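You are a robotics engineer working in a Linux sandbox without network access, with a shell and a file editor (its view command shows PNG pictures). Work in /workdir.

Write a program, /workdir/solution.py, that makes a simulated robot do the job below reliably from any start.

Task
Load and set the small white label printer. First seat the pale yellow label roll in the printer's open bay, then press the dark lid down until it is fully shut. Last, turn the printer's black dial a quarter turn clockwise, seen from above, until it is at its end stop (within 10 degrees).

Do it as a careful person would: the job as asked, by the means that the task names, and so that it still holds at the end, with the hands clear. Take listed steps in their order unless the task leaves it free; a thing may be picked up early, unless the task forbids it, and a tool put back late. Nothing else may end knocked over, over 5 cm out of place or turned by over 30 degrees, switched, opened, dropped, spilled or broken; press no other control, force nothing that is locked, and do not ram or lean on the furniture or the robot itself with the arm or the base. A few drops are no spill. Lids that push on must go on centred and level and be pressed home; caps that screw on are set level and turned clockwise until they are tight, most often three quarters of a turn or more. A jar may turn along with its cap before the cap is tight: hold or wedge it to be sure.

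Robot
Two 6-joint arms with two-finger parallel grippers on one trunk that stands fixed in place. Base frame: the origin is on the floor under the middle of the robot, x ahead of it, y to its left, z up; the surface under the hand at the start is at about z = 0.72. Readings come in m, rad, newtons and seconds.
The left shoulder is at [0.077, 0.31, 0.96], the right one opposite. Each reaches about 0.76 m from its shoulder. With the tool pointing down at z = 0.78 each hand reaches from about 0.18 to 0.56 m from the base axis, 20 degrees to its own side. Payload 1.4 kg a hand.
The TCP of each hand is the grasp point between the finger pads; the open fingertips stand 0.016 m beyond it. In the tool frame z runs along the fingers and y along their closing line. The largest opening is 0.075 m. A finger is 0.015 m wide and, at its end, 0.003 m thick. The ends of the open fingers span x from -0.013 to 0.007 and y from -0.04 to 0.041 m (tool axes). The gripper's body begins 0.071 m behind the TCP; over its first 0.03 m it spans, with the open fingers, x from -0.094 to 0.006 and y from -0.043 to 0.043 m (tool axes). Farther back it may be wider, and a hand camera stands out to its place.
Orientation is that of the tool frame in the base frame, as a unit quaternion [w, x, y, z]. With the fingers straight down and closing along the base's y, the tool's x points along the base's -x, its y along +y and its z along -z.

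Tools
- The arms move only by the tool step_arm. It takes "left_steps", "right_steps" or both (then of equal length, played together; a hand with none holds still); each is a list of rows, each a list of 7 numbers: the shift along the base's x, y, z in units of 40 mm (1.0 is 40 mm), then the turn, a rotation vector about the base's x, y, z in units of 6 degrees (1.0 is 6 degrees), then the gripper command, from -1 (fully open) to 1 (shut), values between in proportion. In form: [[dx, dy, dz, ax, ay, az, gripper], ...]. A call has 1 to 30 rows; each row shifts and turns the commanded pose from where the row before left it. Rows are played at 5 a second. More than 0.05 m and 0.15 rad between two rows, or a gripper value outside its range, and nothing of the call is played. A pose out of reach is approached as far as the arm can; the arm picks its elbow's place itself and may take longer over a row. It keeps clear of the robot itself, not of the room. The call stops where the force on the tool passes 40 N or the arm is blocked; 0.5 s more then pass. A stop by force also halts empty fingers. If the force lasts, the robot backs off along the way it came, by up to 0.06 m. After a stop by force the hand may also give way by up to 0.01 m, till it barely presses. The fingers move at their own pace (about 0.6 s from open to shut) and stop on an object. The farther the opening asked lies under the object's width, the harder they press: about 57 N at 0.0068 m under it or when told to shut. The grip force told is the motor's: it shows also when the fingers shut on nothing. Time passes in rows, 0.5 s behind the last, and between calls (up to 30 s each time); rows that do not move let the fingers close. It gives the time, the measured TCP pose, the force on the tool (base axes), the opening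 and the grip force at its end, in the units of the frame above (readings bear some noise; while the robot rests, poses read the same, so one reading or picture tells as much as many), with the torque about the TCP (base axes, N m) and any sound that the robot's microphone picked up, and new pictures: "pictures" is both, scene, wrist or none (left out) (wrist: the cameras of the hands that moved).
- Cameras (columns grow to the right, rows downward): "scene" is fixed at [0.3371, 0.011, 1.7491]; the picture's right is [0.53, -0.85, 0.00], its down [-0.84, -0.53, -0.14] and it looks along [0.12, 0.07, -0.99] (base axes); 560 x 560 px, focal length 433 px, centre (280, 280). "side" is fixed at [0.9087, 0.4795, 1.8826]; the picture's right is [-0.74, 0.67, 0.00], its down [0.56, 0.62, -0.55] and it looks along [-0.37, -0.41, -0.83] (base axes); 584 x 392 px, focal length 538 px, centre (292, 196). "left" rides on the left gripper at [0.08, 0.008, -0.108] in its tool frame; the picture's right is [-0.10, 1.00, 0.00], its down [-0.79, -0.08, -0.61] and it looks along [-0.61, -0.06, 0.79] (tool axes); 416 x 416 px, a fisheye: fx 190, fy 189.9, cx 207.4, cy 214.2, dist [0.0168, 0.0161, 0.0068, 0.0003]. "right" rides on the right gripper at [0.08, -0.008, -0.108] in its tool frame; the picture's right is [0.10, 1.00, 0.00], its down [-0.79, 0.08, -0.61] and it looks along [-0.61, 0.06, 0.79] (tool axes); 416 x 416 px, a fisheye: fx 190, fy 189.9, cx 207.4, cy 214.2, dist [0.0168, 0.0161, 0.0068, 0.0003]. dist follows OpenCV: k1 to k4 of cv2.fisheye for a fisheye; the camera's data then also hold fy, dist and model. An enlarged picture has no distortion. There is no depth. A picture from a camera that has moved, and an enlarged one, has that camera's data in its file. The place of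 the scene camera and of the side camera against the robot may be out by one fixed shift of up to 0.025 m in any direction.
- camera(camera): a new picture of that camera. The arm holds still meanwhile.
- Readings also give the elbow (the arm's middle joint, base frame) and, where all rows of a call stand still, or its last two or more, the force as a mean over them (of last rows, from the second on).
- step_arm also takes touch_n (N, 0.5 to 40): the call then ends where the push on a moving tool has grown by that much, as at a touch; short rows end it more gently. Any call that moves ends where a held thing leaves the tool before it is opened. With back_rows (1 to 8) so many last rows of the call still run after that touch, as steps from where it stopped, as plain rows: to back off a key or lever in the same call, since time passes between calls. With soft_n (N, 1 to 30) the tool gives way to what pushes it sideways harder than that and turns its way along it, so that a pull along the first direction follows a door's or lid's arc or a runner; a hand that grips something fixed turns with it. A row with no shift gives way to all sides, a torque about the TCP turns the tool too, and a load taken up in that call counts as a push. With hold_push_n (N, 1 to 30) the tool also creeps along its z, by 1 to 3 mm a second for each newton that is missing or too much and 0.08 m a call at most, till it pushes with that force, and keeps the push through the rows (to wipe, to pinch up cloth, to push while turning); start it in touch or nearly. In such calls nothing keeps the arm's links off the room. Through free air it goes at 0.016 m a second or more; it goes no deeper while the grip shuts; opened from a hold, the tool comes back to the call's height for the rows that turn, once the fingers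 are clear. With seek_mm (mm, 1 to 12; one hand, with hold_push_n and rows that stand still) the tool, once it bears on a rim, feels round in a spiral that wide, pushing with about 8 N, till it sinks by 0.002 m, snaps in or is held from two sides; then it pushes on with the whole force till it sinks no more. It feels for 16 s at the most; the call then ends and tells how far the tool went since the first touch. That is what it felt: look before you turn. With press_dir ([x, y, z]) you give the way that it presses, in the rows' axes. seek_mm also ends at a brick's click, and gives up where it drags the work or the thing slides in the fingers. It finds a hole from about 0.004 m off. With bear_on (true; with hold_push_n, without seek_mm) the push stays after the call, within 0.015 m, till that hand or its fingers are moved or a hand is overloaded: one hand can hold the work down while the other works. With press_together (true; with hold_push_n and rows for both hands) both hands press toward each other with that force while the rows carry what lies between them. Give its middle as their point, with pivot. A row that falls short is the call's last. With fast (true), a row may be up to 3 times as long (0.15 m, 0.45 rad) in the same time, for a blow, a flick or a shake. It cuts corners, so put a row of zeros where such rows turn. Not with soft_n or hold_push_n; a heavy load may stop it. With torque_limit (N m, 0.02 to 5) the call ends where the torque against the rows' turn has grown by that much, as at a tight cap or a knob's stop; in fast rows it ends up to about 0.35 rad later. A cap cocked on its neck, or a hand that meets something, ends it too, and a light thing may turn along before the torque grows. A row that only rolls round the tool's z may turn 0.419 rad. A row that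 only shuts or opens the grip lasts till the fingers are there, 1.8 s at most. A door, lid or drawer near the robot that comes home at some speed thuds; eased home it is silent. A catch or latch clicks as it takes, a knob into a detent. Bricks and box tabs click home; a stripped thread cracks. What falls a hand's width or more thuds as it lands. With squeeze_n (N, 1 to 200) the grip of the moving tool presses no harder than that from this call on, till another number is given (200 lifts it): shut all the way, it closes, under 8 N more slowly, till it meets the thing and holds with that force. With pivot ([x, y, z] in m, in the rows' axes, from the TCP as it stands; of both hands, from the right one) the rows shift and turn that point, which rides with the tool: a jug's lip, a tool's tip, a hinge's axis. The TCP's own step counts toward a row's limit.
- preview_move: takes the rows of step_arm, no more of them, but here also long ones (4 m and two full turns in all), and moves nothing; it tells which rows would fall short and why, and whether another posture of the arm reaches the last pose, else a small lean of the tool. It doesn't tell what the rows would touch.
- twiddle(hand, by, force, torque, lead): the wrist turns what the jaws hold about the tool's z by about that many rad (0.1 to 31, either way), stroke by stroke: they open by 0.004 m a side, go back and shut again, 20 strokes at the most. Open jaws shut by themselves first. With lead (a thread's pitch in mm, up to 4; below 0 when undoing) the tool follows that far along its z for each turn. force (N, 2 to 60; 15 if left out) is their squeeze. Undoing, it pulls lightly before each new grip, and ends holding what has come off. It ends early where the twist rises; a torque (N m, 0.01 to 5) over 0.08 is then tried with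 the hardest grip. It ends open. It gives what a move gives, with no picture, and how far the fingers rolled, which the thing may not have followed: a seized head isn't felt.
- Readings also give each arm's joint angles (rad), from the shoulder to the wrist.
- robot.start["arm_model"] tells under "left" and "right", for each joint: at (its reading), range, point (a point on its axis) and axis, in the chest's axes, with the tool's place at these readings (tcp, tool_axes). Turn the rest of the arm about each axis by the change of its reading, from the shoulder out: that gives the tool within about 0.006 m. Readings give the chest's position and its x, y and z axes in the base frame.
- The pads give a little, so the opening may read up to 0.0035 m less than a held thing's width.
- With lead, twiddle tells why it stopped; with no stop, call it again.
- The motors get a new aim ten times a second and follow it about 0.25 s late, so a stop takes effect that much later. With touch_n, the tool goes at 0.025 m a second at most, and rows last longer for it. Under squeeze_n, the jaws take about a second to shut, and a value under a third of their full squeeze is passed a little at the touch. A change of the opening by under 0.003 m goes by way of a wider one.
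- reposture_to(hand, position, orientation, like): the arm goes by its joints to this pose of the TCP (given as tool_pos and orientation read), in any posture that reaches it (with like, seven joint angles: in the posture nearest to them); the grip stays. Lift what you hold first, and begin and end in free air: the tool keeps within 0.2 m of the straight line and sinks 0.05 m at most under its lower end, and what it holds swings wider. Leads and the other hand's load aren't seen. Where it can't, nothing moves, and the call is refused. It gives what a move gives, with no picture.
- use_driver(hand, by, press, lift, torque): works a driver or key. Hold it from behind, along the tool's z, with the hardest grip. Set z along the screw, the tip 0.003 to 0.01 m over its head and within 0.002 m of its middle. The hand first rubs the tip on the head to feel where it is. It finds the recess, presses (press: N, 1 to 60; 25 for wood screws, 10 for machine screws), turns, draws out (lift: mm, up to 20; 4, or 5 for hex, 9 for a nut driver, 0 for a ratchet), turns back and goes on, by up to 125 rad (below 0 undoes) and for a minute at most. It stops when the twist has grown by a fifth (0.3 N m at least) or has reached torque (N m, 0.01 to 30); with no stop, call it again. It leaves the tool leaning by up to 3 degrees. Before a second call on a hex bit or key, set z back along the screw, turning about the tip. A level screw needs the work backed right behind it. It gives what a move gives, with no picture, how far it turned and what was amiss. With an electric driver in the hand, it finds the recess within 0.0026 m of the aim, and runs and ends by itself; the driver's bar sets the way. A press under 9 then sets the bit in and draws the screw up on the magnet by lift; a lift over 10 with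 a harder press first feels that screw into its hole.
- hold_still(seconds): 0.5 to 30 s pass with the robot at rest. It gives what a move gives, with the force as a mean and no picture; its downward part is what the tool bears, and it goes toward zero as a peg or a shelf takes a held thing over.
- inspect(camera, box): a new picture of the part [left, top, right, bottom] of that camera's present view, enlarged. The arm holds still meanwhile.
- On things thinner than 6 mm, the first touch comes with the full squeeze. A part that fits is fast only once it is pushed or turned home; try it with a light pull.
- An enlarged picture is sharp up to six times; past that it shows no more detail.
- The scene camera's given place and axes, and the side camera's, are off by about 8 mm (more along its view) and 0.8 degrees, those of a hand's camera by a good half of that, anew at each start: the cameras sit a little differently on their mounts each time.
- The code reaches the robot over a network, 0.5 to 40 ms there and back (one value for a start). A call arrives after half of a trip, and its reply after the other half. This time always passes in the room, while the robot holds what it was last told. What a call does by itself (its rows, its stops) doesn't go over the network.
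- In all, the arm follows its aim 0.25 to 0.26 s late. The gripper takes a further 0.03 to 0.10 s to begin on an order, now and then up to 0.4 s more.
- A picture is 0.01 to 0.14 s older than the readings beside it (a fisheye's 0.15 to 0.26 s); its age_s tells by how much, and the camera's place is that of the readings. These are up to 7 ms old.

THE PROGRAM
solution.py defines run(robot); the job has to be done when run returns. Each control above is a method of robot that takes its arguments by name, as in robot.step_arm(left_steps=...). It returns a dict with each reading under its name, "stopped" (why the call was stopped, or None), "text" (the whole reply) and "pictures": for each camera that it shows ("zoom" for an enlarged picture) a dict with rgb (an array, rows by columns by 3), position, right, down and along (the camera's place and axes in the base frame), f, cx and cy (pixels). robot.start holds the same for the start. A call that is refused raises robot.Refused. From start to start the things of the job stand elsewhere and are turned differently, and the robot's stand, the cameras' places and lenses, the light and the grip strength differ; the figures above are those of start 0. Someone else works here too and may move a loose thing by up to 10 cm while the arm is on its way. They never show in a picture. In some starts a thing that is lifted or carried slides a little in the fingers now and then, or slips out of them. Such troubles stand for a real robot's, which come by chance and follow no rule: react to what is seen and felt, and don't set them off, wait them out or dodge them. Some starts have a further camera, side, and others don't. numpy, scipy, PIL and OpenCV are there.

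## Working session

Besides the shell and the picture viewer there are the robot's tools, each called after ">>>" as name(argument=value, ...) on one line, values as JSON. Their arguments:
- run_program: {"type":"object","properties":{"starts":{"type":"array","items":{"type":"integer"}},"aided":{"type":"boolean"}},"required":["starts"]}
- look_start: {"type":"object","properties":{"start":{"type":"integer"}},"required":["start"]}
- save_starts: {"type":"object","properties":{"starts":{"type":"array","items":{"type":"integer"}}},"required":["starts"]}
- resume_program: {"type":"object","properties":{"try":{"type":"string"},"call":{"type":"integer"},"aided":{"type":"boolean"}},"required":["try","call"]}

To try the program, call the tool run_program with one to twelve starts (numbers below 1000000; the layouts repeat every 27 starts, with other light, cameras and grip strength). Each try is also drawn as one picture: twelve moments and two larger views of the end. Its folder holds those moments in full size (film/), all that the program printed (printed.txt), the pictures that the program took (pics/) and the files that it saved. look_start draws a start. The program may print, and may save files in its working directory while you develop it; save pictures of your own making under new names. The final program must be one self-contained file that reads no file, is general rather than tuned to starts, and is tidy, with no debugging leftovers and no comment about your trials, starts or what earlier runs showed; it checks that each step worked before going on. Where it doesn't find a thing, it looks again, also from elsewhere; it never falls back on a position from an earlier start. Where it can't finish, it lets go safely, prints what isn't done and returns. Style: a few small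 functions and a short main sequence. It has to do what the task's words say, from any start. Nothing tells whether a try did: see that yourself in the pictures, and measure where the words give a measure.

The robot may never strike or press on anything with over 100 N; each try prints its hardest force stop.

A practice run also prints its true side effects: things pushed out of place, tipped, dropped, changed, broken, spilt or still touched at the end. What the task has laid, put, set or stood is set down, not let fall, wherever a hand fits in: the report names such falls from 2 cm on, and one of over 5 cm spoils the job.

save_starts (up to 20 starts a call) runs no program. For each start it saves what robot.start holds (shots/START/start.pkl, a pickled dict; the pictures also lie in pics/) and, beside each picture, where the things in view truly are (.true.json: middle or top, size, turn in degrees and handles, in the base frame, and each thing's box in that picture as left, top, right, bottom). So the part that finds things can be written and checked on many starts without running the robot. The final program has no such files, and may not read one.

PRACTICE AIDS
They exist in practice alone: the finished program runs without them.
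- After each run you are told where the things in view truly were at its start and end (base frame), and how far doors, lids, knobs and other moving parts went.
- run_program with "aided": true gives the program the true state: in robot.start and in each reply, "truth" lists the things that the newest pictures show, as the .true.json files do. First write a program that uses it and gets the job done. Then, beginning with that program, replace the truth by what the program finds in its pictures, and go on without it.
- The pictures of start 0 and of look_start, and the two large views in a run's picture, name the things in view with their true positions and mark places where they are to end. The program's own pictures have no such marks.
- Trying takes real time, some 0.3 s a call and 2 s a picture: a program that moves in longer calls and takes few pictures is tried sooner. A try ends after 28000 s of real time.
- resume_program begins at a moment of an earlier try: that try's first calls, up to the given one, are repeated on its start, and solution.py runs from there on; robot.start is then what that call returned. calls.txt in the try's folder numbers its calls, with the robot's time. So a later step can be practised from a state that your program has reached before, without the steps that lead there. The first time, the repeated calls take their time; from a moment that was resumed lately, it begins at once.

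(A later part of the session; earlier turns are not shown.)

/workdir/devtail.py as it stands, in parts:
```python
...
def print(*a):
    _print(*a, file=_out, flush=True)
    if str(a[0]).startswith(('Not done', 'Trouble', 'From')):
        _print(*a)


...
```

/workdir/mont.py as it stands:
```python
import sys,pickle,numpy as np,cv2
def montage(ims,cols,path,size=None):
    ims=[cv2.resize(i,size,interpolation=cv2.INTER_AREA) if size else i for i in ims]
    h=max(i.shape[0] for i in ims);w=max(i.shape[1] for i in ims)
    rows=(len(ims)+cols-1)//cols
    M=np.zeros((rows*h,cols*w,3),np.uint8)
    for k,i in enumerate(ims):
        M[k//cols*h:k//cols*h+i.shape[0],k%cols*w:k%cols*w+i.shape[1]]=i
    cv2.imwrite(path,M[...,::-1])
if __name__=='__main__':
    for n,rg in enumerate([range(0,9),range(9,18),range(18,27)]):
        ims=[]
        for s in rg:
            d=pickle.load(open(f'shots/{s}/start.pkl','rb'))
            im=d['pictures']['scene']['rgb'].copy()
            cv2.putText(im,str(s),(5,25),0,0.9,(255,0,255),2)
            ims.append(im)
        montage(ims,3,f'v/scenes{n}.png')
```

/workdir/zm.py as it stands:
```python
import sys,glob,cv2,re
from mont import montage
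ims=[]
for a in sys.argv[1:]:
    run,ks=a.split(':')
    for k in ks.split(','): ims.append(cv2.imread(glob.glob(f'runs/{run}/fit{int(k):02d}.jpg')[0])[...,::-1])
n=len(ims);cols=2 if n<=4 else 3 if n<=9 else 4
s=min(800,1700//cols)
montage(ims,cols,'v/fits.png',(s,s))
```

```bash
cd /workdir && ls runs/026_start1012 | head -80; grep -v '^   mv' runs/026_start1012/log.txt | cut -c1-260 | head -220; pgrep -af t27
```

```text
calls.txt
film
film.png
fit00.jpg
fit01.jpg
fit02.jpg
fit03.jpg
fit04.jpg
fit05.jpg
fit06.jpg
fit07.jpg
fit08.jpg
fit09.jpg
fit10.jpg
fit100.jpg
fit101.jpg
fit102.jpg
fit103.jpg
fit104.jpg
fit105.jpg
fit106.jpg
fit107.jpg
fit108.jpg
fit109.jpg
fit11.jpg
fit110.jpg
fit12.jpg
fit13.jpg
fit14.jpg
fit15.jpg
fit16.jpg
fit17.jpg
fit18.jpg
fit19.jpg
fit20.jpg
fit21.jpg
fit22.jpg
fit23.jpg
fit24.jpg
fit25.jpg
fit26.jpg
fit27.jpg
fit28.jpg
fit29.jpg
fit30.jpg
fit31.jpg
fit32.jpg
fit33.jpg
fit34.jpg
fit35.jpg
fit36.jpg
fit37.jpg
fit38.jpg
fit39.jpg
fit40.jpg
fit41.jpg
fit42.jpg
fit43.jpg
fit44.jpg
fit45.jpg
fit46.jpg
fit47.jpg
fit48.jpg
fit49.jpg
fit50.jpg
fit51.jpg
fit52.jpg
fit53.jpg
fit54.jpg
fit55.jpg
fit56.jpg
fit57.jpg
fit58.jpg
fit59.jpg
fit60.jpg
fit61.jpg
fit62.jpg
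fit63.jpg
fit64.jpg
fit65.jpg
   TRUE scene [(' roll', [0.575, 0.072, 0.742], -141.0, 0), ('l lid', 105.0), (' dial', -30.0)]
  find#0 printer q 0.72 [ 0.552  -0.0524  0.7226] yaw -134.5 nh 18 f 769 cpu 2.9
  overview#1 scene [ 0.5527 -0.0524  0.7217] yaw -134.4 LID 1.03 2.12
  find#2 roll q 0.01 [ 0.5651 -0.1367  0.7588] yaw 0.0 nh 1 f 1644 cpu 0.8
  find#3 roll q 0.73 [0.5796 0.0692 0.7488] yaw 0.0 nh 1 f 769 cpu 0.6
SURVEY read_roll (array([-0.1058, -0.0658,  0.0225]), 134, False)
  plan left bay room 0.0037 tilt 40 heading 21 radial -24 slack 0.051 0.013 [-0.0025  0.0365  0.0345] turn 5
  plan right bay room 0.0034 tilt 38 heading 20 radial 35 slack 0.007 0.021 [-0.005   0.0425  0.0345] turn 10
  plan left front room 0.0087 tilt 30 heading 21 radial -24 slack 0.023 0.171 [ 0.     -0.165   0.0225] turn -0
  plan right front room 0.0034 tilt 38 heading 20 radial 35 slack 0.007 0.023 [-0.005  -0.156   0.0225] turn 10
  plan left bay room 0.0065 tilt 42 heading -32 radial -32 slack 0.220 0.020 [0.     0.0365 0.0345] turn 0
  plan right bay room 0.0081 tilt 36 heading 44 radial 44 slack 0.119 0.018 [-0.005   0.0395  0.0345] turn 10
   TRUE left [(' roll', [0.575, 0.072, 0.742], -141.0, 0), ('l lid', 105.0), (' dial', -30.0), ('inter', [0.546, -0.05, 0.759], -135.0, 0)]
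  find#4 printer q 0.64 [ 0.5497 -0.0583  0.7216] yaw -136.3 nh 1 f 190 cpu 0.9
  sighted [ 0.5474 -0.0547  0.72  ] dz 0.0000 skew [-0.7  1.4 -1.7]
  plan left front room 0.0093 tilt 28 heading 21 radial -24 slack 0.027 0.171 [ 0.     -0.165   0.0225] turn 0
   TRUE left [(' roll', [0.575, 0.072, 0.742], -141.0, 0), ('l lid', 105.0), (' dial', -30.0), ('inter', [0.546, -0.05, 0.759], -135.0, 0)]
  find#5 roll q 0.33 [0.5768 0.071  0.7426] yaw 0.0 nh 1 f 190 cpu 1.4
  find#6 roll q 0.55 [0.5769 0.0709 0.7426] yaw -0.0 nh 1 f 190 cpu 1.7
  find#7 roll q 0.25 [0.577  0.071  0.7424] yaw 0.0 nh 1 f 190 cpu 1.2
  plan left front room 0.0105 tilt 32 heading 21 radial -24 slack 0.037 0.188 [ 0.     -0.165   0.0225] turn -0
   TRUE left [(' roll', [0.575, 0.072, 0.742], -141.0, 0), ('l lid', 105.0), (' dial', -30.0), ('inter', [0.546, -0.05, 0.759], -135.0, 0)]
  find#8 roll q 0.20 [0.5784 0.0711 0.7418] yaw -0.0 nh 1 f 190 cpu 1.3
  find#9 roll q 0.47 [0.5785 0.0712 0.7417] yaw -0.0 nh 1 f 190 cpu 1.4
  find#10 roll q 0.17 [0.5784 0.0711 0.7418] yaw -0.0 nh 1 f 190 cpu 1.7
  plan left front room 0.0100 tilt 34 heading 21 radial -24 slack 0.042 0.195 [ 0.     -0.165   0.0225] turn 0
   TRUE left [(' roll', [0.575, 0.072, 0.742], -141.0, 0), ('l lid', 105.0), (' dial', -30.0), ('inter', [0.546, -0.05, 0.759], -135.0, 0)]
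  find#11 roll q 0.16 [0.5762 0.069  0.7442] yaw -0.0 nh 1 f 190 cpu 0.9
  find#12 roll q 0.43 [0.5762 0.069  0.7442] yaw -0.0 nh 1 f 190 cpu 0.9
  find#13 roll q 0.11 [0.5762 0.069  0.7442] yaw -0.0 nh 1 f 190 cpu 1.0
   TRUE left [(' roll', [0.408, 0.088, 0.847], 155.0, 2), ('l lid', 105.0), (' dial', -30.0), ('inter', [0.546, -0.05, 0.759], -135.0, 0)]
  held#14 share 0.85 [ 1.1 -0.3 -0.6 -0.6 -0.8  0.5]
  held#15 share 0.81 [ 1.3 -0.5 -1.   1.3  1.3  0.4]
  held#16 share 0.48 [ 1.3 -0.5 -7.3 -1.5 -1.2  0.3]
  find#17 printer q 0.21 [ 0.5516 -0.0544  0.7156] yaw -134.3 nh 1 f 190 cpu 0.8
Trouble: the printer cannot be made out
   TRUE scene [(' roll', [0.574, 0.067, 0.742], -140.0, 0), ('l lid', 105.0), (' dial', -30.0)]
  find#18 printer q 0.71 [ 0.552  -0.0524  0.7225] yaw -134.5 nh 18 f 769 cpu 3.1
  overview#19 scene [ 0.5527 -0.0524  0.7217] yaw -134.4 LID 1.03 2.12
  find#20 roll q 0.02 [ 0.5664 -0.1375  0.7589] yaw 0.0 nh 1 f 1644 cpu 0.7
  find#21 roll q 0.76 [0.579  0.064  0.7507] yaw -0.0 nh 1 f 769 cpu 0.6
SURVEY read_roll (array([-0.1016, -0.0626,  0.0225]), 134, False)
  plan left bay room 0.0018 tilt 38 heading 21 radial -24 slack 0.049 0.011 [-0.0025  0.0365  0.0345] turn 5
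  plan right bay room 0.0023 tilt 38 heading 50 radial 35 slack 0.011 0.021 [-0.005   0.0425  0.0345] turn 10
  plan left front room 0.0061 tilt 28 heading 21 radial -24 slack 0.021 0.168 [ 0.     -0.165   0.0225] turn 0
  plan right front room 0.0023 tilt 38 heading 50 radial 35 slack 0.011 0.023 [-0.005  -0.156   0.0225] turn 10
  plan left bay room 0.0070 tilt 40 heading -32 radial -32 slack 0.218 0.018 [0.     0.0365 0.0345] turn -0
  plan right bay room 0.0081 tilt 36 heading 44 radial 44 slack 0.119 0.018 [-0.005   0.0395  0.0345] turn 10
   TRUE left [(' roll', [0.574, 0.067, 0.742], -140.0, 0), ('l lid', 105.0), (' dial', -30.0), ('inter', [0.546, -0.05, 0.759], -135.0, 0)]
  find#22 printer q 0.68 [ 0.5476 -0.0549  0.7202] yaw -134.5 nh 1 f 190 cpu 1.2
  sighted [ 0.5477 -0.0549  0.72  ] dz -0.0002 skew [-0.8  1.4 -1.8]
  plan left front room 0.0060 tilt 28 heading 20 radial -25 slack 0.025 0.171 [ 0.     -0.165   0.0225] turn 0
   TRUE left [(' roll', [0.574, 0.067, 0.742], -140.0, 0), ('l lid', 105.0), (' dial', -30.0), ('inter', [0.546, -0.05, 0.759], -135.0, 0)]
  find#23 roll q 0.30 [0.5815 0.0665 0.7371] yaw -0.0 nh 1 f 190 cpu 2.3
  find#24 roll q 0.58 [0.578  0.0652 0.7418] yaw 0.0 nh 1 f 190 cpu 0.5
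  plan left front room 0.0067 tilt 34 heading 21 radial -24 slack 0.039 0.195 [ 0.     -0.165   0.0225] turn 0
   TRUE left [(' roll', [0.574, 0.067, 0.742], -140.0, 0), ('l lid', 105.0), (' dial', -30.0), ('inter', [0.546, -0.05, 0.759], -135.0, 0)]
  find#25 roll q 0.20 [0.5769 0.0639 0.7422] yaw 0.0 nh 1 f 190 cpu 1.9
  find#26 roll q 0.54 [0.5767 0.0638 0.7423] yaw 0.0 nh 1 f 190 cpu 1.4
  find#27 roll q 0.16 [0.5769 0.0639 0.7422] yaw 0.0 nh 1 f 190 cpu 1.4
  plan left front room 0.0066 tilt 32 heading 20 radial -25 slack 0.035 0.187 [ 0.     -0.165   0.0225] turn -0
   TRUE left [(' roll', [0.574, 0.067, 0.742], -140.0, 0), ('l lid', 105.0), (' dial', -30.0), ('inter', [0.546, -0.05, 0.759], -135.0, 0)]
  find#28 roll q 0.11 [0.5761 0.0658 0.7442] yaw -0.0 nh 1 f 190 cpu 1.0
  find#29 roll q 0.44 [0.5758 0.0656 0.7443] yaw 0.0 nh 1 f 190 cpu 1.1
  find#30 roll q 0.10 [0.5761 0.0658 0.7442] yaw -0.0 nh 1 f 190 cpu 1.1
Trouble: the roll slipped out of the fingers
   TRUE scene [(' roll', [0.589, 0.059, 0.742], -137.0, 0), ('l lid', 105.0), (' dial', -30.0)]
  find#31 printer q 0.71 [ 0.5521 -0.0523  0.7224] yaw -134.5 nh 18 f 769 cpu 3.0
  overview#32 scene [ 0.5524 -0.0526  0.7227] yaw -134.5 LID 1.03 2.11
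  find#33 roll q 0.01 [ 0.5664 -0.1397  0.7599] yaw -0.0 nh 1 f 1644 cpu 0.8
  find#34 roll q 0.75 [0.594  0.0567 0.7505] yaw -0.0 nh 1 f 769 cpu 0.6
SURVEY read_roll (array([-0.1072, -0.0469,  0.0225]), 134, False)
  plan left bay room -0.0003 tilt 36 heading 6 radial -24 slack 0.045 0.003 [-0.0025  0.0365  0.0345] turn 5
  plan right bay room 0.0012 tilt 38 heading 49 radial 34 slack 0.003 0.021 [-0.005   0.0425  0.0345] turn 10
  plan left front room 0.0034 tilt 28 heading 6 radial -24 slack 0.017 0.168 [ 0.     -0.165   0.0225] turn 0
  plan right front room 0.0012 tilt 38 heading 49 radial 34 slack 0.003 0.023 [-0.005  -0.156   0.0225] turn 10
  plan left bay room 0.0070 tilt 40 heading -32 radial -32 slack 0.218 0.018 [0.     0.0365 0.0345] turn -0
  plan right bay room 0.0082 tilt 36 heading 44 radial 44 slack 0.119 0.018 [-0.005   0.0395  0.0345] turn 10
   TRUE left [(' roll', [0.589, 0.059, 0.742], -137.0, 0), ('l lid', 105.0), (' dial', -30.0), ('inter', [0.546, -0.05, 0.759], -135.0, 0)]
  find#35 printer q 0.68 [ 0.5478 -0.0544  0.7204] yaw -134.4 nh 1 f 190 cpu 1.0
  sighted [ 0.5472 -0.0544  0.72  ] dz -0.0004 skew [-0.6  1.6 -1.8]
  plan left front room 0.0032 tilt 28 heading 5 radial -25 slack 0.022 0.172 [ 0.     -0.165   0.0225] turn 0
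   TRUE left [(' roll', [0.589, 0.059, 0.742], -137.0, 0), ('l lid', 105.0), (' dial', -30.0), ('inter', [0.546, -0.05, 0.759], -135.0, 0)]
  find#36 roll q 0.45 [0.5933 0.0594 0.7395] yaw 0.0 nh 1 f 190 cpu 1.5
  find#37 roll q 0.59 [0.5913 0.059  0.7421] yaw 0.0 nh 1 f 190 cpu 0.5
  plan left front room 0.0060 tilt 30 heading 6 radial -24 slack 0.028 0.180 [ 0.     -0.165   0.0225] turn -0
   TRUE left [(' roll', [0.589, 0.059, 0.742], -137.0, 0), ('l lid', 105.0), (' dial', -30.0), ('inter', [0.546, -0.05, 0.759], -135.0, 0)]
  find#38 roll q 0.32 [0.5912 0.0584 0.7438] yaw 0.0 nh 1 f 190 cpu 1.5
  find#39 roll q 0.61 [0.5911 0.0584 0.7439] yaw 0.0 nh 1 f 190 cpu 0.5
  plan left front room 0.0062 tilt 30 heading 6 radial -24 slack 0.028 0.180 [ 0.     -0.165   0.0225] turn -0
   TRUE left [(' roll', [0.589, 0.059, 0.742], -137.0, 0), ('l lid', 105.0), (' dial', -30.0), ('inter', [0.546, -0.05, 0.759], -135.0, 0)]
  find#40 roll q 0.20 [0.5918 0.0566 0.7435] yaw -0.0 nh 1 f 190 cpu 1.3
  find#41 roll q 0.56 [0.5909 0.0564 0.7438] yaw -0.0 nh 1 f 190 cpu 1.2
  find#42 roll q 0.18 [0.5918 0.0566 0.7435] yaw -0.0 nh 1 f 190 cpu 1.0
   TRUE left [(' roll', [0.409, 0.086, 0.849], 174.0, 2), ('l lid', 105.0), (' dial', -30.0), ('inter', [0.546, -0.05, 0.759], -135.0, 0)]
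  held#43 share 0.87 [ 1.8  1.2 -0.3  0.7  1.5 -0.3]
  held#44 share 0.87 [ 1.8  1.1 -0.3  0.7  1.5 -0.3]
  held#45 share 0.36 [-5.6  5.7 -5.2 -0.9 -0.3  0.2]
  find#46 printer q 0.23 [ 0.5527 -0.0535  0.7139] yaw -133.5 nh 1 f 190 cpu 0.9
Trouble: the printer cannot be made out
   TRUE scene [(' roll', [0.591, 0.059, 0.742], -137.0, 0), ('l lid', 105.0), (' dial', -30.0)]
  find#47 printer q 0.72 [ 0.5521 -0.0523  0.7223] yaw -134.5 nh 18 f 769 cpu 2.8
  overview#48 scene [ 0.5513 -0.0541  0.7269] yaw -134.8 LID 1.03 2.13
  find#49 roll q 0.02 [ 0.5655 -0.1383  0.764 ] yaw 0.0 nh 1 f 1644 cpu 0.7
  find#50 roll q 0.75 [0.5954 0.0561 0.7531] yaw -0.0 nh 1 f 769 cpu 0.8
SURVEY read_roll (array([-0.1093, -0.0462,  0.0225]), 135, False)
  plan left bay room 0.0015 tilt 36 heading 6 radial -24 slack 0.044 0.004 [-0.0025  0.0365  0.0345] turn 5
  plan right bay room 0.0008 tilt 38 heading 49 radial 34 slack 0.002 0.023 [-0.005   0.0425  0.0345] turn 10
  plan left front room 0.0043 tilt 30 heading 6 radial -24 slack 0.023 0.177 [ 0.     -0.165   0.0225] turn -0
  plan right front room 0.0008 tilt 38 heading 49 radial 34 slack 0.002 0.024 [-0.005  -0.156   0.0225] turn 10
  plan left bay room 0.0070 tilt 40 heading -32 radial -32 slack 0.219 0.016 [0.     0.0395 0.0345] turn -0
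  plan right bay room 0.0083 tilt 36 heading 44 radial 44 slack 0.120 0.020 [-0.005   0.0395  0.0345] turn 10
   TRUE left [(' roll', [0.591, 0.059, 0.742], -137.0, 0), ('l lid', 105.0), (' dial', -30.0), ('inter', [0.546, -0.05, 0.759], -135.0, 0)]
  find#51 printer q 0.64 [ 0.5467 -0.0548  0.7199] yaw -134.6 nh 1 f 190 cpu 1.1
  sighted [ 0.5467 -0.0544  0.72  ] dz -0.0002 skew [-0.7  1.6 -1.6]
  plan left front room 0.0043 tilt 30 heading 5 radial -25 slack 0.028 0.181 [ 0.     -0.165   0.0225] turn -0
   TRUE left [(' roll', [0.591, 0.059, 0.742], -137.0, 0), ('l lid', 105.0), (' dial', -30.0), ('inter', [0.546, -0.05, 0.759], -135.0, 0)]
  find#52 roll q 0.46 [0.5926 0.0583 0.7428] yaw 0.0 nh 1 f 190 cpu 1.6
  find#53 roll q 0.64 [0.5929 0.0584 0.7426] yaw 0.0 nh 1 f 190 cpu 0.6
  plan left front room 0.0055 tilt 32 heading 6 radial -24 slack 0.034 0.189 [ 0.     -0.165   0.0225] turn -0
   TRUE left [(' roll', [0.591, 0.059, 0.742], -137.0, 0), ('l lid', 105.0), (' dial', -30.0), ('inter', [0.546, -0.05, 0.759], -135.0, 0)]
  find#54 roll q 0.31 [0.593  0.0585 0.7444] yaw -0.0 nh 1 f 190 cpu 1.4
  find#55 roll q 0.64 [0.5927 0.0584 0.7446] yaw 0.0 nh 1 f 190 cpu 0.4
  plan left front room 0.0057 tilt 34 heading 6 radial -24 slack 0.041 0.197 [ 0.     -0.165   0.0225] turn 0
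   TRUE left [(' roll', [0.591, 0.059, 0.742], -137.0, 0), ('l lid', 105.0), (' dial', -30.0), ('inter', [0.546, -0.05, 0.759], -135.0, 0)]
  find#56 roll q 0.19 [0.5916 0.0555 0.7443] yaw 0.0 nh 1 f 190 cpu 1.1
  find#57 roll q 0.51 [0.5913 0.0554 0.7444] yaw 0.0 nh 1 f 190 cpu 1.1
  find#58 roll q 0.17 [0.5916 0.0555 0.7443] yaw 0.0 nh 1 f 190 cpu 1.2
   TRUE left [(' roll', [0.409, 0.087, 0.843], 174.0, 1), ('l lid', 105.0), (' dial', -30.0), ('inter', [0.546, -0.05, 0.759], -135.0, 0)]
  held#59 share 0.46 [-2.4  2.5 -0.2  0.4  3.3 -0. ]
  held#60 share 0.51 [-1.8  1.7 -1.9 -3.1  1.9  0.1]
  held#61 share 0.50 [-0.6  3.5 -5.9  3.6  3.2 -0.1]
  find#62 printer q 0.20 [ 0.5541 -0.0558  0.7137] yaw -134.3 nh 1 f 190 cpu 0.9
Trouble: the printer cannot be made out
   TRUE scene [(' roll', [0.59, 0.057, 0.742], -138.0, 0), ('l lid', 105.0), (' dial', -30.0)]
  find#63 printer q 0.70 [ 0.552  -0.0525  0.7227] yaw -134.5 nh 18 f 769 cpu 3.6
  overview#64 scene [ 0.5527 -0.0524  0.7217] yaw -134.4 LID 1.03 2.12
  find#65 roll q 0.02 [ 0.5664 -0.139   0.7586] yaw 0.0 nh 1 f 1644 cpu 0.8
  find#66 roll q 0.72 [0.5949 0.0547 0.7498] yaw 0.0 nh 1 f 769 cpu 0.6
SURVEY read_roll (array([-0.1061, -0.0448,  0.0225]), 134, False)
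  plan left bay room -0.0003 tilt 36 heading 5 radial -25 slack 0.044 0.004 [-0.0025  0.0365  0.0345] turn 5
  plan right bay room 0.0014 tilt 38 heading 49 radial 34 slack 0.003 0.021 [-0.005   0.0425  0.0345] turn 10
  plan left front room 0.0024 tilt 28 heading 5 radial -25 slack 0.017 0.169 [ 0.     -0.165   0.0225] turn 0
  plan right front room 0.0014 tilt 38 heading 49 radial 34 slack 0.003 0.023 [-0.005  -0.156   0.0225] turn 10
  plan left bay room 0.0070 tilt 40 heading -32 radial -32 slack 0.219 0.016 [0.     0.0395 0.0345] turn -0
  plan right bay room 0.0081 tilt 36 heading 44 radial 44 slack 0.119 0.018 [-0.005   0.0395  0.0345] turn 10
   TRUE right [(' roll', [0.59, 0.057, 0.742], -138.0, 0), ('l lid', 105.0), (' dial', -30.0), ('inter', [0.546, -0.05, 0.759], -135.0, 0)]
  find#67 printer q 0.63 [ 0.5503 -0.0451  0.721 ] yaw -135.3 nh 1 f 190 cpu 1.4
  sighted [ 0.5453 -0.0459  0.72  ] dz 0.0008 skew [-0.6  1.6 -0.7]
  plan right bay room 0.0008 tilt 36 heading 49 radial 34 slack 0.004 0.021 [-0.005   0.0395  0.0345] turn 10
   TRUE right [(' roll', [0.59, 0.057, 0.742], -138.0, 0), ('l lid', 105.0), (' dial', -30.0), ('inter', [0.546, -0.05, 0.759], -135.0, 0)]
  find#68 roll q 0.11 [0.5908 0.0646 0.7417] yaw 0.0 nh 1 f 190 cpu 2.1
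  find#69 roll q 0.33 [0.5888 0.0621 0.7439] yaw 0.0 nh 1 f 190 cpu 2.1
  find#70 roll q 0.19 [0.5905 0.0642 0.7421] yaw -0.0 nh 1 f 190 cpu 1.9
  plan right bay room 0.0013 tilt 36 heading 49 radial 34 slack 0.003 0.021 [-0.005   0.0395  0.0345] turn 10
   TRUE right [(' roll', [0.59, 0.057, 0.742], -138.0, 0), ('l lid', 105.0), (' dial', -30.0), ('inter', [0.546, -0.05, 0.759], -135.0, 0)]
  find#71 roll q 0.04 [0.5896 0.0631 0.7451] yaw -0.0 nh 1 f 190 cpu 2.1
  find#72 roll q 0.03 [0.5506 0.0973 0.7518] yaw 0.0 nh 1 f 190 cpu 2.0
  find#73 roll q 0.18 [0.5896 0.0631 0.7451] yaw -0.0 nh 1 f 190 cpu 2.2
Trouble: the roll is not where it was
   TRUE scene [(' roll', [0.59, 0.057, 0.742], -138.0, 0), ('l lid', 105.0), (' dial', -30.0)]
  find#74 printer q 0.71 [ 0.5521 -0.0524  0.7224] yaw -134.5 nh 18 f 769 cpu 3.5
  overview#75 scene [ 0.5527 -0.0524  0.7217] yaw -134.4 LID 1.03 2.12
  find#76 roll q 0.01 [ 0.5667 -0.1363  0.7588] yaw 0.0 nh 1 f 1644 cpu 0.8
  find#77 roll q 0.72 [0.5949 0.0547 0.7498] yaw 0.0 nh 1 f 769 cpu 0.7
SURVEY read_roll (array([-0.1061, -0.0448,  0.0225]), 134, False)
  plan left bay room -0.0003 tilt 36 heading 5 radial -25 slack 0.044 0.004 [-0.0025  0.0365  0.0345] turn 5
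  plan right bay room 0.0029 tilt 38 heading 49 radial 34 slack 0.009 0.022 [-0.005   0.0425  0.0345] turn 10
  plan left front room 0.0024 tilt 28 heading 5 radial -25 slack 0.017 0.169 [ 0.     -0.165   0.0225] turn 0
  plan right front room 0.0029 tilt 38 heading 49 radial 34 slack 0.009 0.021 [-0.005  -0.156   0.0225] turn 10
  plan left bay room 0.0070 tilt 40 heading -32 radial -32 slack 0.219 0.019 [0.     0.0365 0.0345] turn -0
  plan right bay room 0.0083 tilt 36 heading 44 radial 44 slack 0.125 0.019 [-0.005   0.0395  0.0345] turn 10
   TRUE right [(' roll', [0.59, 0.057, 0.742], -138.0, 0), ('l lid', 105.0), (' dial', -30.0), ('inter', [0.546, -0.05, 0.759], -135.0, 0)]
  find#78 printer q 0.66 [ 0.5456 -0.0452  0.719 ] yaw -134.2 nh 1 f 190 cpu 1.3
  sighted [ 0.5465 -0.0463  0.72  ] dz 0.0019 skew [-0.2  1.5 -0.8]
  plan right bay room 0.0010 tilt 36 heading 49 radial 34 slack 0.003 0.022 [-0.005   0.0395  0.0345] turn 10
   TRUE right [(' roll', [0.59, 0.057, 0.742], -138.0, 0), ('l lid', 105.0), (' dial', -30.0), ('inter', [0.546, -0.05, 0.759], -135.0, 0)]
  find#79 roll q 0.12 [0.5926 0.065  0.7417] yaw -0.0 nh 1 f 190 cpu 2.2
  find#80 roll q 0.33 [0.5914 0.0643 0.7427] yaw 0.0 nh 1 f 190 cpu 2.1
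  find#81 roll q 0.20 [0.5926 0.065  0.7417] yaw -0.0 nh 1 f 190 cpu 2.1
  plan right bay room 0.0009 tilt 38 heading 49 radial 34 slack 0.006 0.026 [-0.005   0.0425  0.0345] turn 10
   TRUE right [(' roll', [0.59, 0.057, 0.742], -138.0, 0), ('l lid', 105.0), (' dial', -30.0), ('inter', [0.546, -0.05, 0.759], -135.0, 0)]
  find#82 roll q 0.03 [0.5905 0.0648 0.7456] yaw -0.0 nh 1 f 190 cpu 2.1
  find#83 roll q 0.05 [0.599  0.0793 0.738 ] yaw 0.0 nh 1 f 190 cpu 1.0
  find#84 roll q 0.18 [0.5904 0.0645 0.7457] yaw -0.0 nh 1 f 190 cpu 1.4
Trouble: the roll is not where it was
   TRUE scene [(' roll', [0.59, 0.057, 0.742], -138.0, 0), ('l lid', 105.0), (' dial', -30.0)]
  find#85 printer q 0.71 [ 0.5521 -0.0524  0.7226] yaw -134.5 nh 18 f 769 cpu 3.0
  overview#86 scene [ 0.5527 -0.0524  0.7217] yaw -134.4 LID 1.03 2.13
  find#87 roll q 0.02 [ 0.5668 -0.1403  0.7586] yaw 0.0 nh 1 f 1644 cpu 1.0
  find#88 roll q 0.73 [0.595  0.0547 0.7498] yaw 0.0 nh 1 f 769 cpu 0.7
SURVEY read_roll (array([-0.1061, -0.0448,  0.0225]), 134, False)
  plan left bay room -0.0003 tilt 36 heading 5 radial -25 slack 0.044 0.004 [-0.0025  0.0365  0.0345] turn 5
  plan right bay room 0.0029 tilt 38 heading 49 radial 34 slack 0.008 0.024 [-0.005   0.0425  0.0345] turn 10
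  plan left front room 0.0024 tilt 28 heading 5 radial -25 slack 0.017 0.169 [ 0.     -0.165   0.0225] turn 0
  plan right front room 0.0029 tilt 38 heading 49 radial 34 slack 0.008 0.023 [-0.005  -0.156   0.0225] turn 10
  plan left bay room 0.0070 tilt 40 heading -32 radial -32 slack 0.219 0.019 [0.     0.0365 0.0345] turn -0
  plan right bay room 0.0083 tilt 36 heading 44 radial 44 slack 0.125 0.021 [-0.005   0.0395  0.0345] turn 10
   TRUE right [(' roll', [0.59, 0.057, 0.742], -138.0, 0), ('l lid', 105.0), (' dial', -30.0), ('inter', [0.546, -0.05, 0.759], -135.0, 0)]
  find#89 printer q 0.67 [ 0.5464 -0.046   0.7202] yaw -134.3 nh 1 f 190 cpu 1.3
  sighted [ 0.5468 -0.0464  0.72  ] dz 0.0017 skew [-0.   1.4 -0.7]
  plan right bay room 0.0010 tilt 36 heading 49 radial 34 slack 0.002 0.023 [-0.005   0.0395  0.0345] turn 10
   TRUE right [(' roll', [0.59, 0.057, 0.742], -138.0, 0), ('l lid', 105.0), (' dial', -30.0), ('inter', [0.546, -0.05, 0.759], -135.0, 0)]
  find#90 roll q 0.13 [0.5953 0.0679 0.738 ] yaw -0.0 nh 1 f 190 cpu 1.9
  find#91 roll q 0.37 [0.5904 0.0624 0.7441] yaw -0.0 nh 1 f 190 cpu 2.0
  find#92 roll q 0.21 [0.5915 0.0635 0.743 ] yaw -0.0 nh 1 f 190 cpu 1.9
  plan right bay room 0.0008 tilt 38 heading 49 radial 34 slack 0.008 0.026 [-0.005   0.0425  0.0345] turn 10
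   TRUE right [(' roll', [0.59, 0.057, 0.742], -138.0, 0), ('l lid', 105.0), (' dial', -30.0), ('inter', [0.546, -0.05, 0.759], -135.0, 0)]
  find#93 roll q 0.03 [0.5914 0.0624 0.7464] yaw 0.0 nh 1 f 190 cpu 2.3
  find#94 roll q 0.05 [0.5948 0.0686 0.7431] yaw -0.0 nh 1 f 190 cpu 1.2
  find#95 roll q 0.19 [0.5914 0.0624 0.7464] yaw 0.0 nh 1 f 190 cpu 1.7
Trouble: the roll is not where it was
   TRUE scene [(' roll', [0.59, 0.057, 0.742], -138.0, 0), ('l lid', 105.0), (' dial', -30.0)]
  find#96 printer q 0.71 [ 0.5521 -0.0524  0.7225] yaw -134.5 nh 18 f 769 cpu 3.4
  overview#97 scene [ 0.5527 -0.0524  0.7217] yaw -134.4 LID 1.03 2.12
  find#98 roll q 0.01 [ 0.5889 -0.0259  0.7563] yaw 0.0 nh 1 f 1644 cpu 0.9
  find#99 roll q 0.72 [0.5949 0.0545 0.7504] yaw 0.0 nh 1 f 769 cpu 0.7
SURVEY read_roll (array([-0.1059, -0.0447,  0.0225]), 134, False)
  plan left bay room -0.0003 tilt 36 heading 5 radial -25 slack 0.044 0.004 [-0.0025  0.0365  0.0345] turn 5
  plan right bay room 0.0029 tilt 38 heading 49 radial 34 slack 0.008 0.024 [-0.005   0.0425  0.0345] turn 10
```

```bash
cd /workdir && python zm.py 026_start1012:17,13,14,15
```

```text
(no output)
```

View /workdir/v/fits.png

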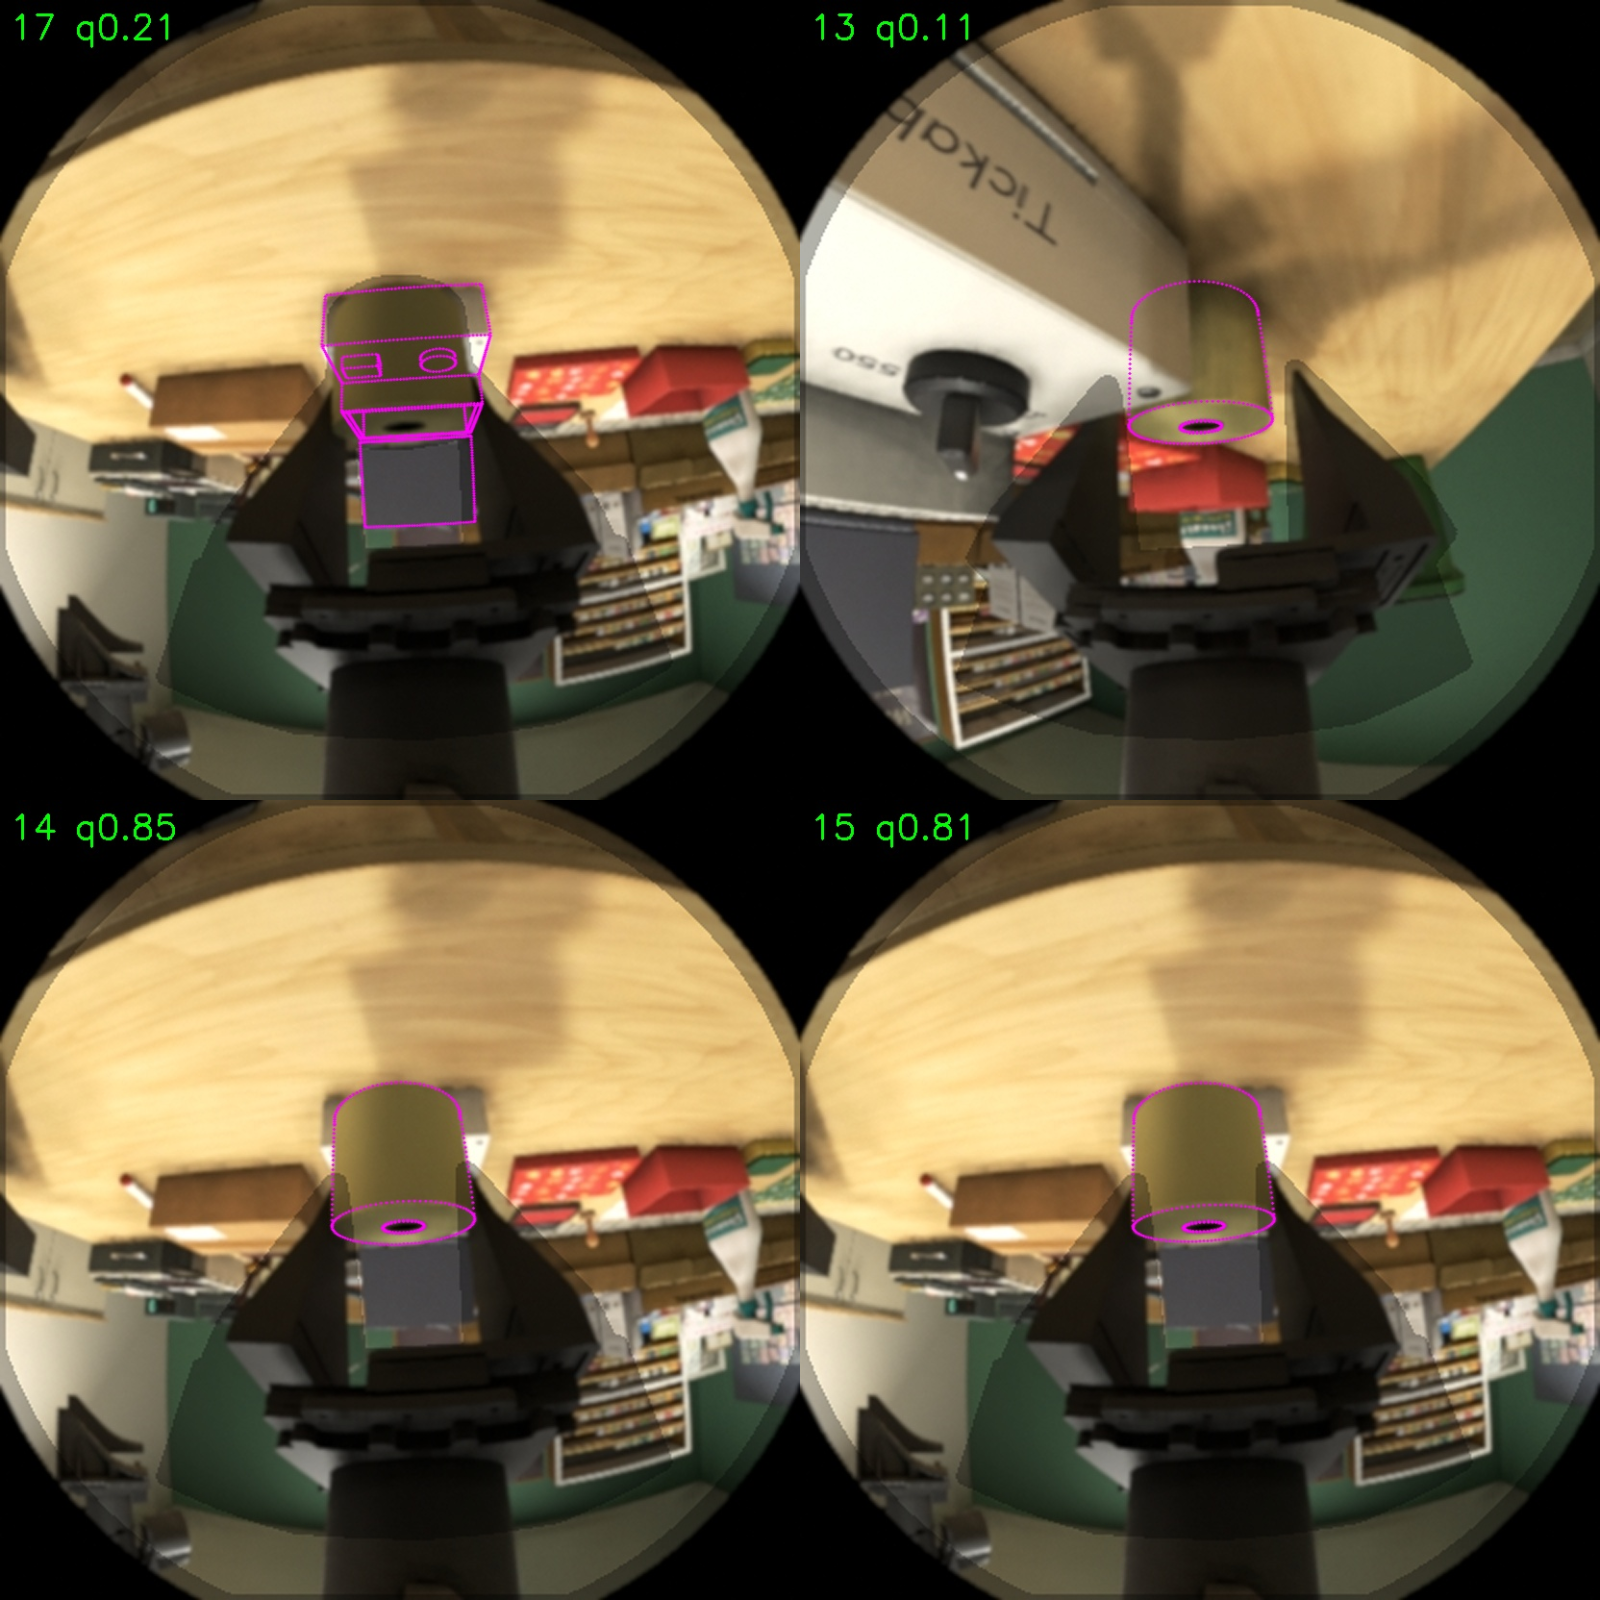

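```bash
cd /workdir && python zm.py 026_start1012:69,71,72,73; ls -la v/map*.pkl; cat t27.py
```

```text
-rw-r--r-- 1 agent agent 26189 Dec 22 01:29 v/map0.pkl
-rw-r--r-- 1 agent agent 24429 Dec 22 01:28 v/map1.pkl
import sys,pickle
from t15 import *
rng=np.random.default_rng(int(sys.argv[1]))
body=printer_model(0)
res=[]
for s in range(int(sys.argv[1]),27,2):
    printer,roll=layout(s)
    k=0
    while k<12:
        a,d=rng.uniform(0,2*np.pi),rng.uniform(0.03,0.1)
        r=shifted(roll,(d*np.cos(a),d*np.sin(a),0))
        loc=apply(np.linalg.inv(printer),r[:3,3])
        gap=body.clearance(loc[None])-ROLL_RADIUS
        if gap<0.003 or loc[1]<-0.24: continue
        k+=1
        try:
            hand,place=choose_move(list(H.values()),printer,Roll(r,False))
            p=plan_move(hand,printer,Roll(r,False),place); room=p.room; tag=hand.side[0]+('B' if place is BAY else 'F')
        except Trouble: room,tag=-1,'--'
        res.append((s,loc,gap,room,tag,r[:3,3])); pickle.dump(res,open(f'v/map{sys.argv[1]}.pkl','wb'))
```

View /workdir/v/fits.png

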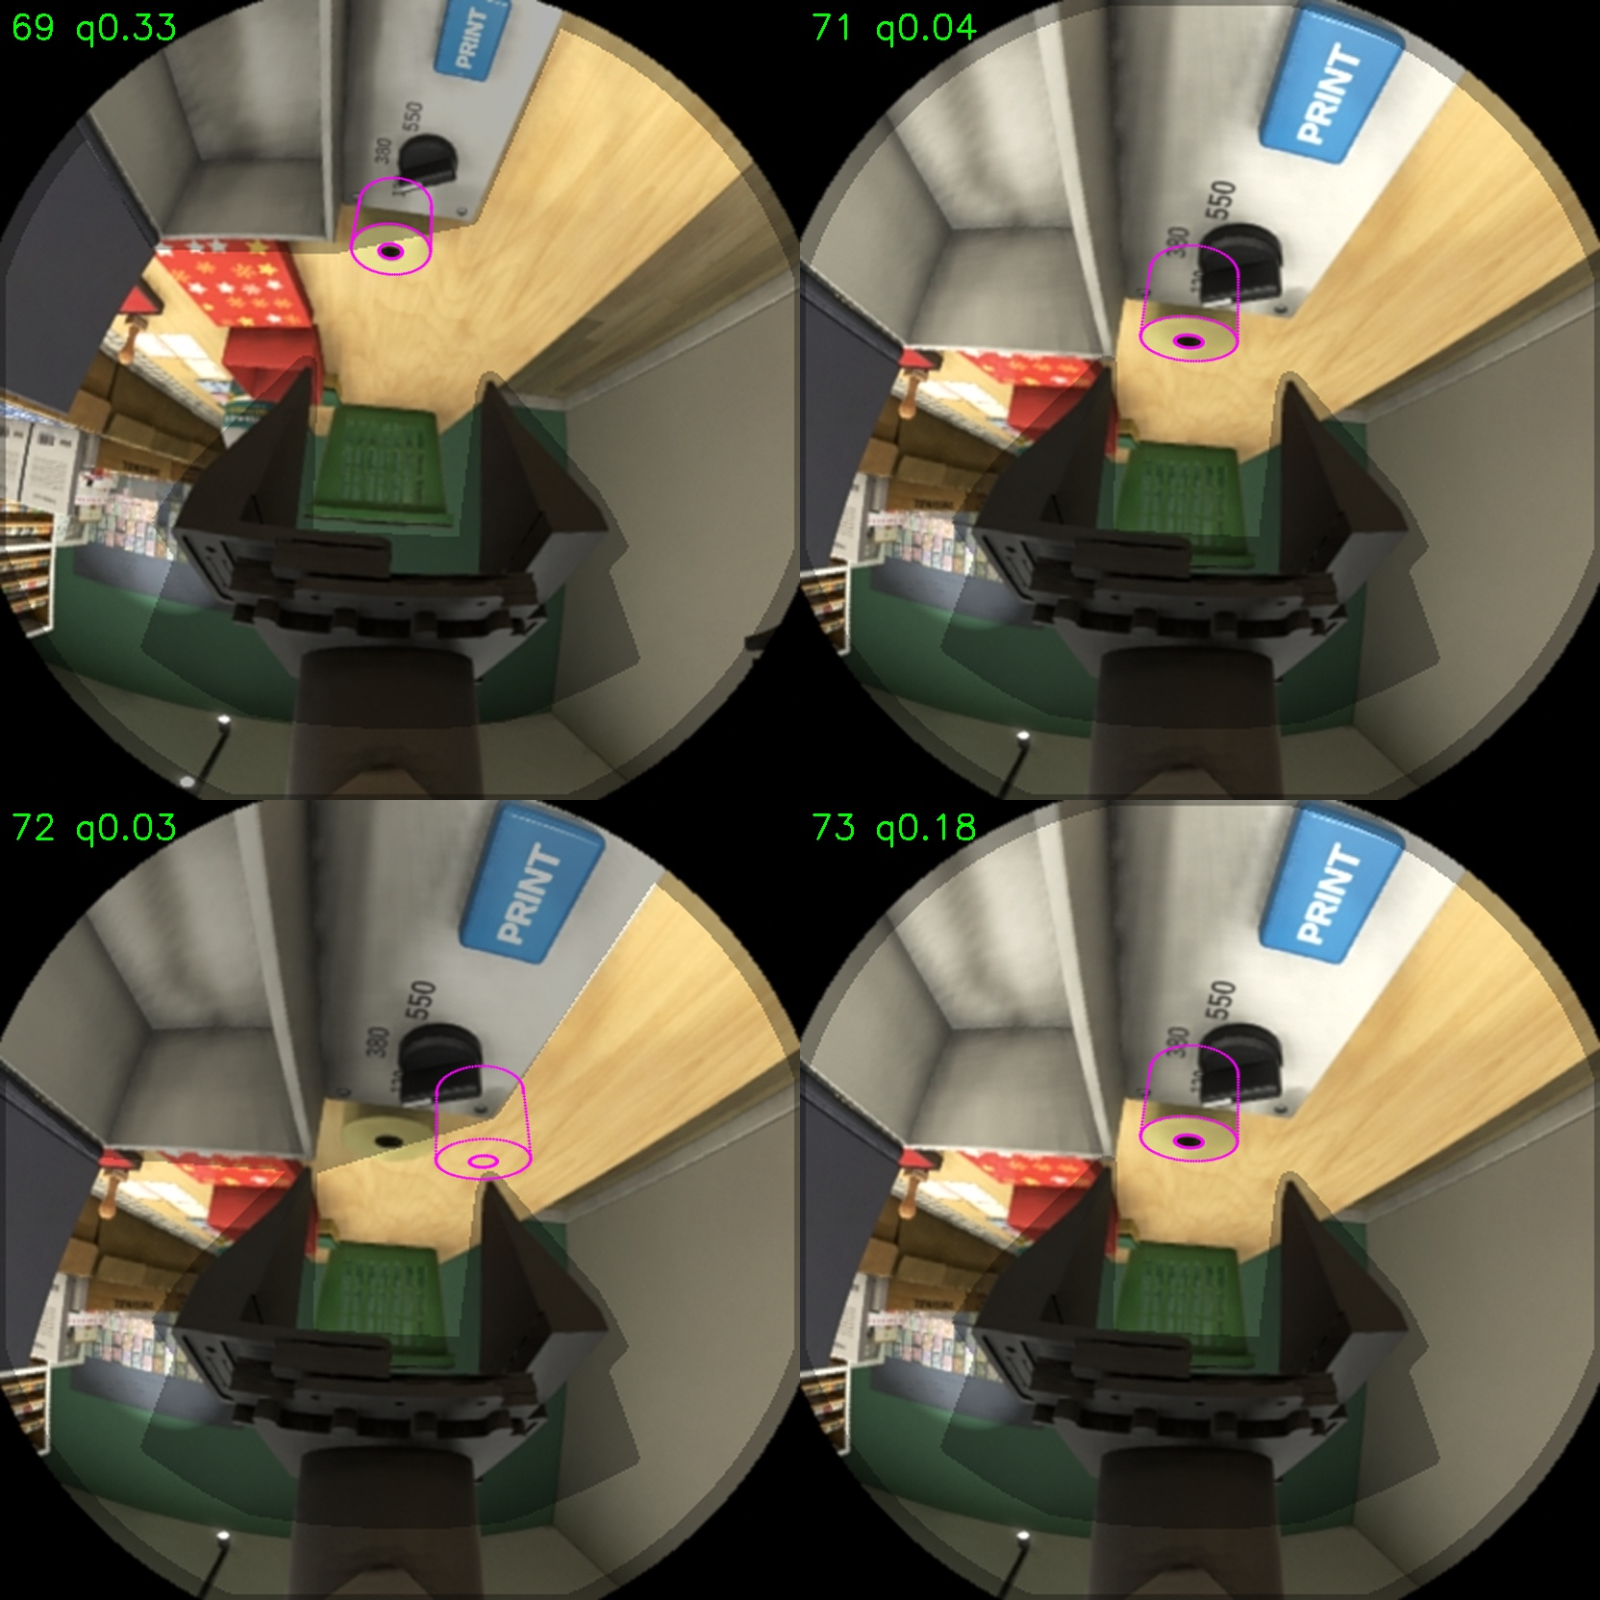

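```bash
cd /workdir && export OMP_NUM_THREADS=1 OPENBLAS_NUM_THREADS=1 && cat t15.py && python - <<'E'
import pickle,numpy as np
import matplotlib
E
python - <<'E'
import pickle,numpy as np,cv2
res=pickle.load(open('/workdir/v/map0.pkl','rb'))+pickle.load(open('/workdir/v/map1.pkl','rb'))
print(len(res))
room=np.array([r[3] for r in res])
for t in (-0.5,0,0.002,0.004,0.006): print(t,(room<t).mean())
from collections import Counter
print(Counter(r[4] for r in res))
for r in res:
    if r[3]<0.002: print(r[0],np.round(r[1][:2],3),'gap %.3f room %.4f'%(r[2],r[3]),r[4],np.round(r[5][:2],3))
E
```

```text
import pickle,glob,json,sys
from full import *
from kin import Kin
class R: pass
r=R();r.start=pickle.load(open('shots/0/start.pkl','rb'))
H={s:Hand(r,s) for s in ('left','right')};K={s:Kin(r.start,s) for s in H}
def joints(s,pose):
    q,e=K[s].ik(pose[:3,3],pose[:3,:3],margin=0);k=K[s]
    m=np.minimum(q-k.rng[k.idx,0],k.rng[k.idx,1]-q)
    return q,e,m
def layout(s):
    T={}
    for fn in glob.glob(f'shots/{s}/**/*.true.json',recursive=True):
        d=json.load(open(fn))
        for t in (d if isinstance(d,list) else d.get('things',d)): T[t['name']]=t
    return frame([*T['price label printer']['centre'][:2],.72],z=T['price label printer']['yaw']),frame([*T['label roll']['centre'][:2],.7425])
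if __name__=='__main__':
  hand=H['left']
  for s in (0,2,4,6,7,9,10,15):
    printer,roll=layout(s)
    above = apply(printer, DIAL + (0, 0, 0.05))
    tilt = max(range(20, 46), key=lambda t: min(hand.slack(tool_frame(above, hand.radial(above), t)), 0.035))
    def on_dial(angle, height=0.0):
        tip = apply(printer, DIAL + (0, 0, DISC_TOP + 0.007 + height))
        leans = sorted(range(-30, 31), key=abs)
        poses = [with_tip_at(tip, tool_frame(tip, bearing(printer[:, 1]) - angle, tilt, lean)) for lean in leans]
        return hand.first_in_reach(poses, 0.025)
    for a in (-30,68):
        p=on_dial(a);q,e,m=joints('left',p)
        print(s,'tilt',tilt,'a',a,'lean %.0f'%np.degrees(np.arcsin(p[2,1])),np.round(q,2),'e %.4f'%e,'margin',np.round(m.min(),2),m.argmin())
324
-0.5 0.009259259259259259
0 0.018518518518518517
0.002 0.021604938271604937
0.004 0.027777777777777776
0.006 0.040123456790123455
Counter({'lB': 286, 'rB': 18, 'lF': 17, '--': 3})
2 [-0.284  0.031] gap 0.193 room -1.0000 -- [0.804 0.164]
2 [-0.296 -0.045] gap 0.205 room -0.0021 lB [0.758 0.226]
2 [-0.236  0.011] gap 0.145 room -1.0000 -- [0.755 0.144]
2 [-0.301 -0.018] gap 0.210 room -1.0000 -- [0.781 0.21 ]
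13 [-0.095  0.006] gap 0.004 room -0.0006 rB [0.617 0.013]
15 [-0.098 -0.03 ] gap 0.007 room -0.0015 lB [0.594 0.11 ]
19 [-0.111 -0.029] gap 0.020 room 0.0010 lB [0.639 0.084]Traceback (most recent call last):
  File "<stdin>", line 2, in <module>
ModuleNotFoundError: No module named 'matplotlib'
```

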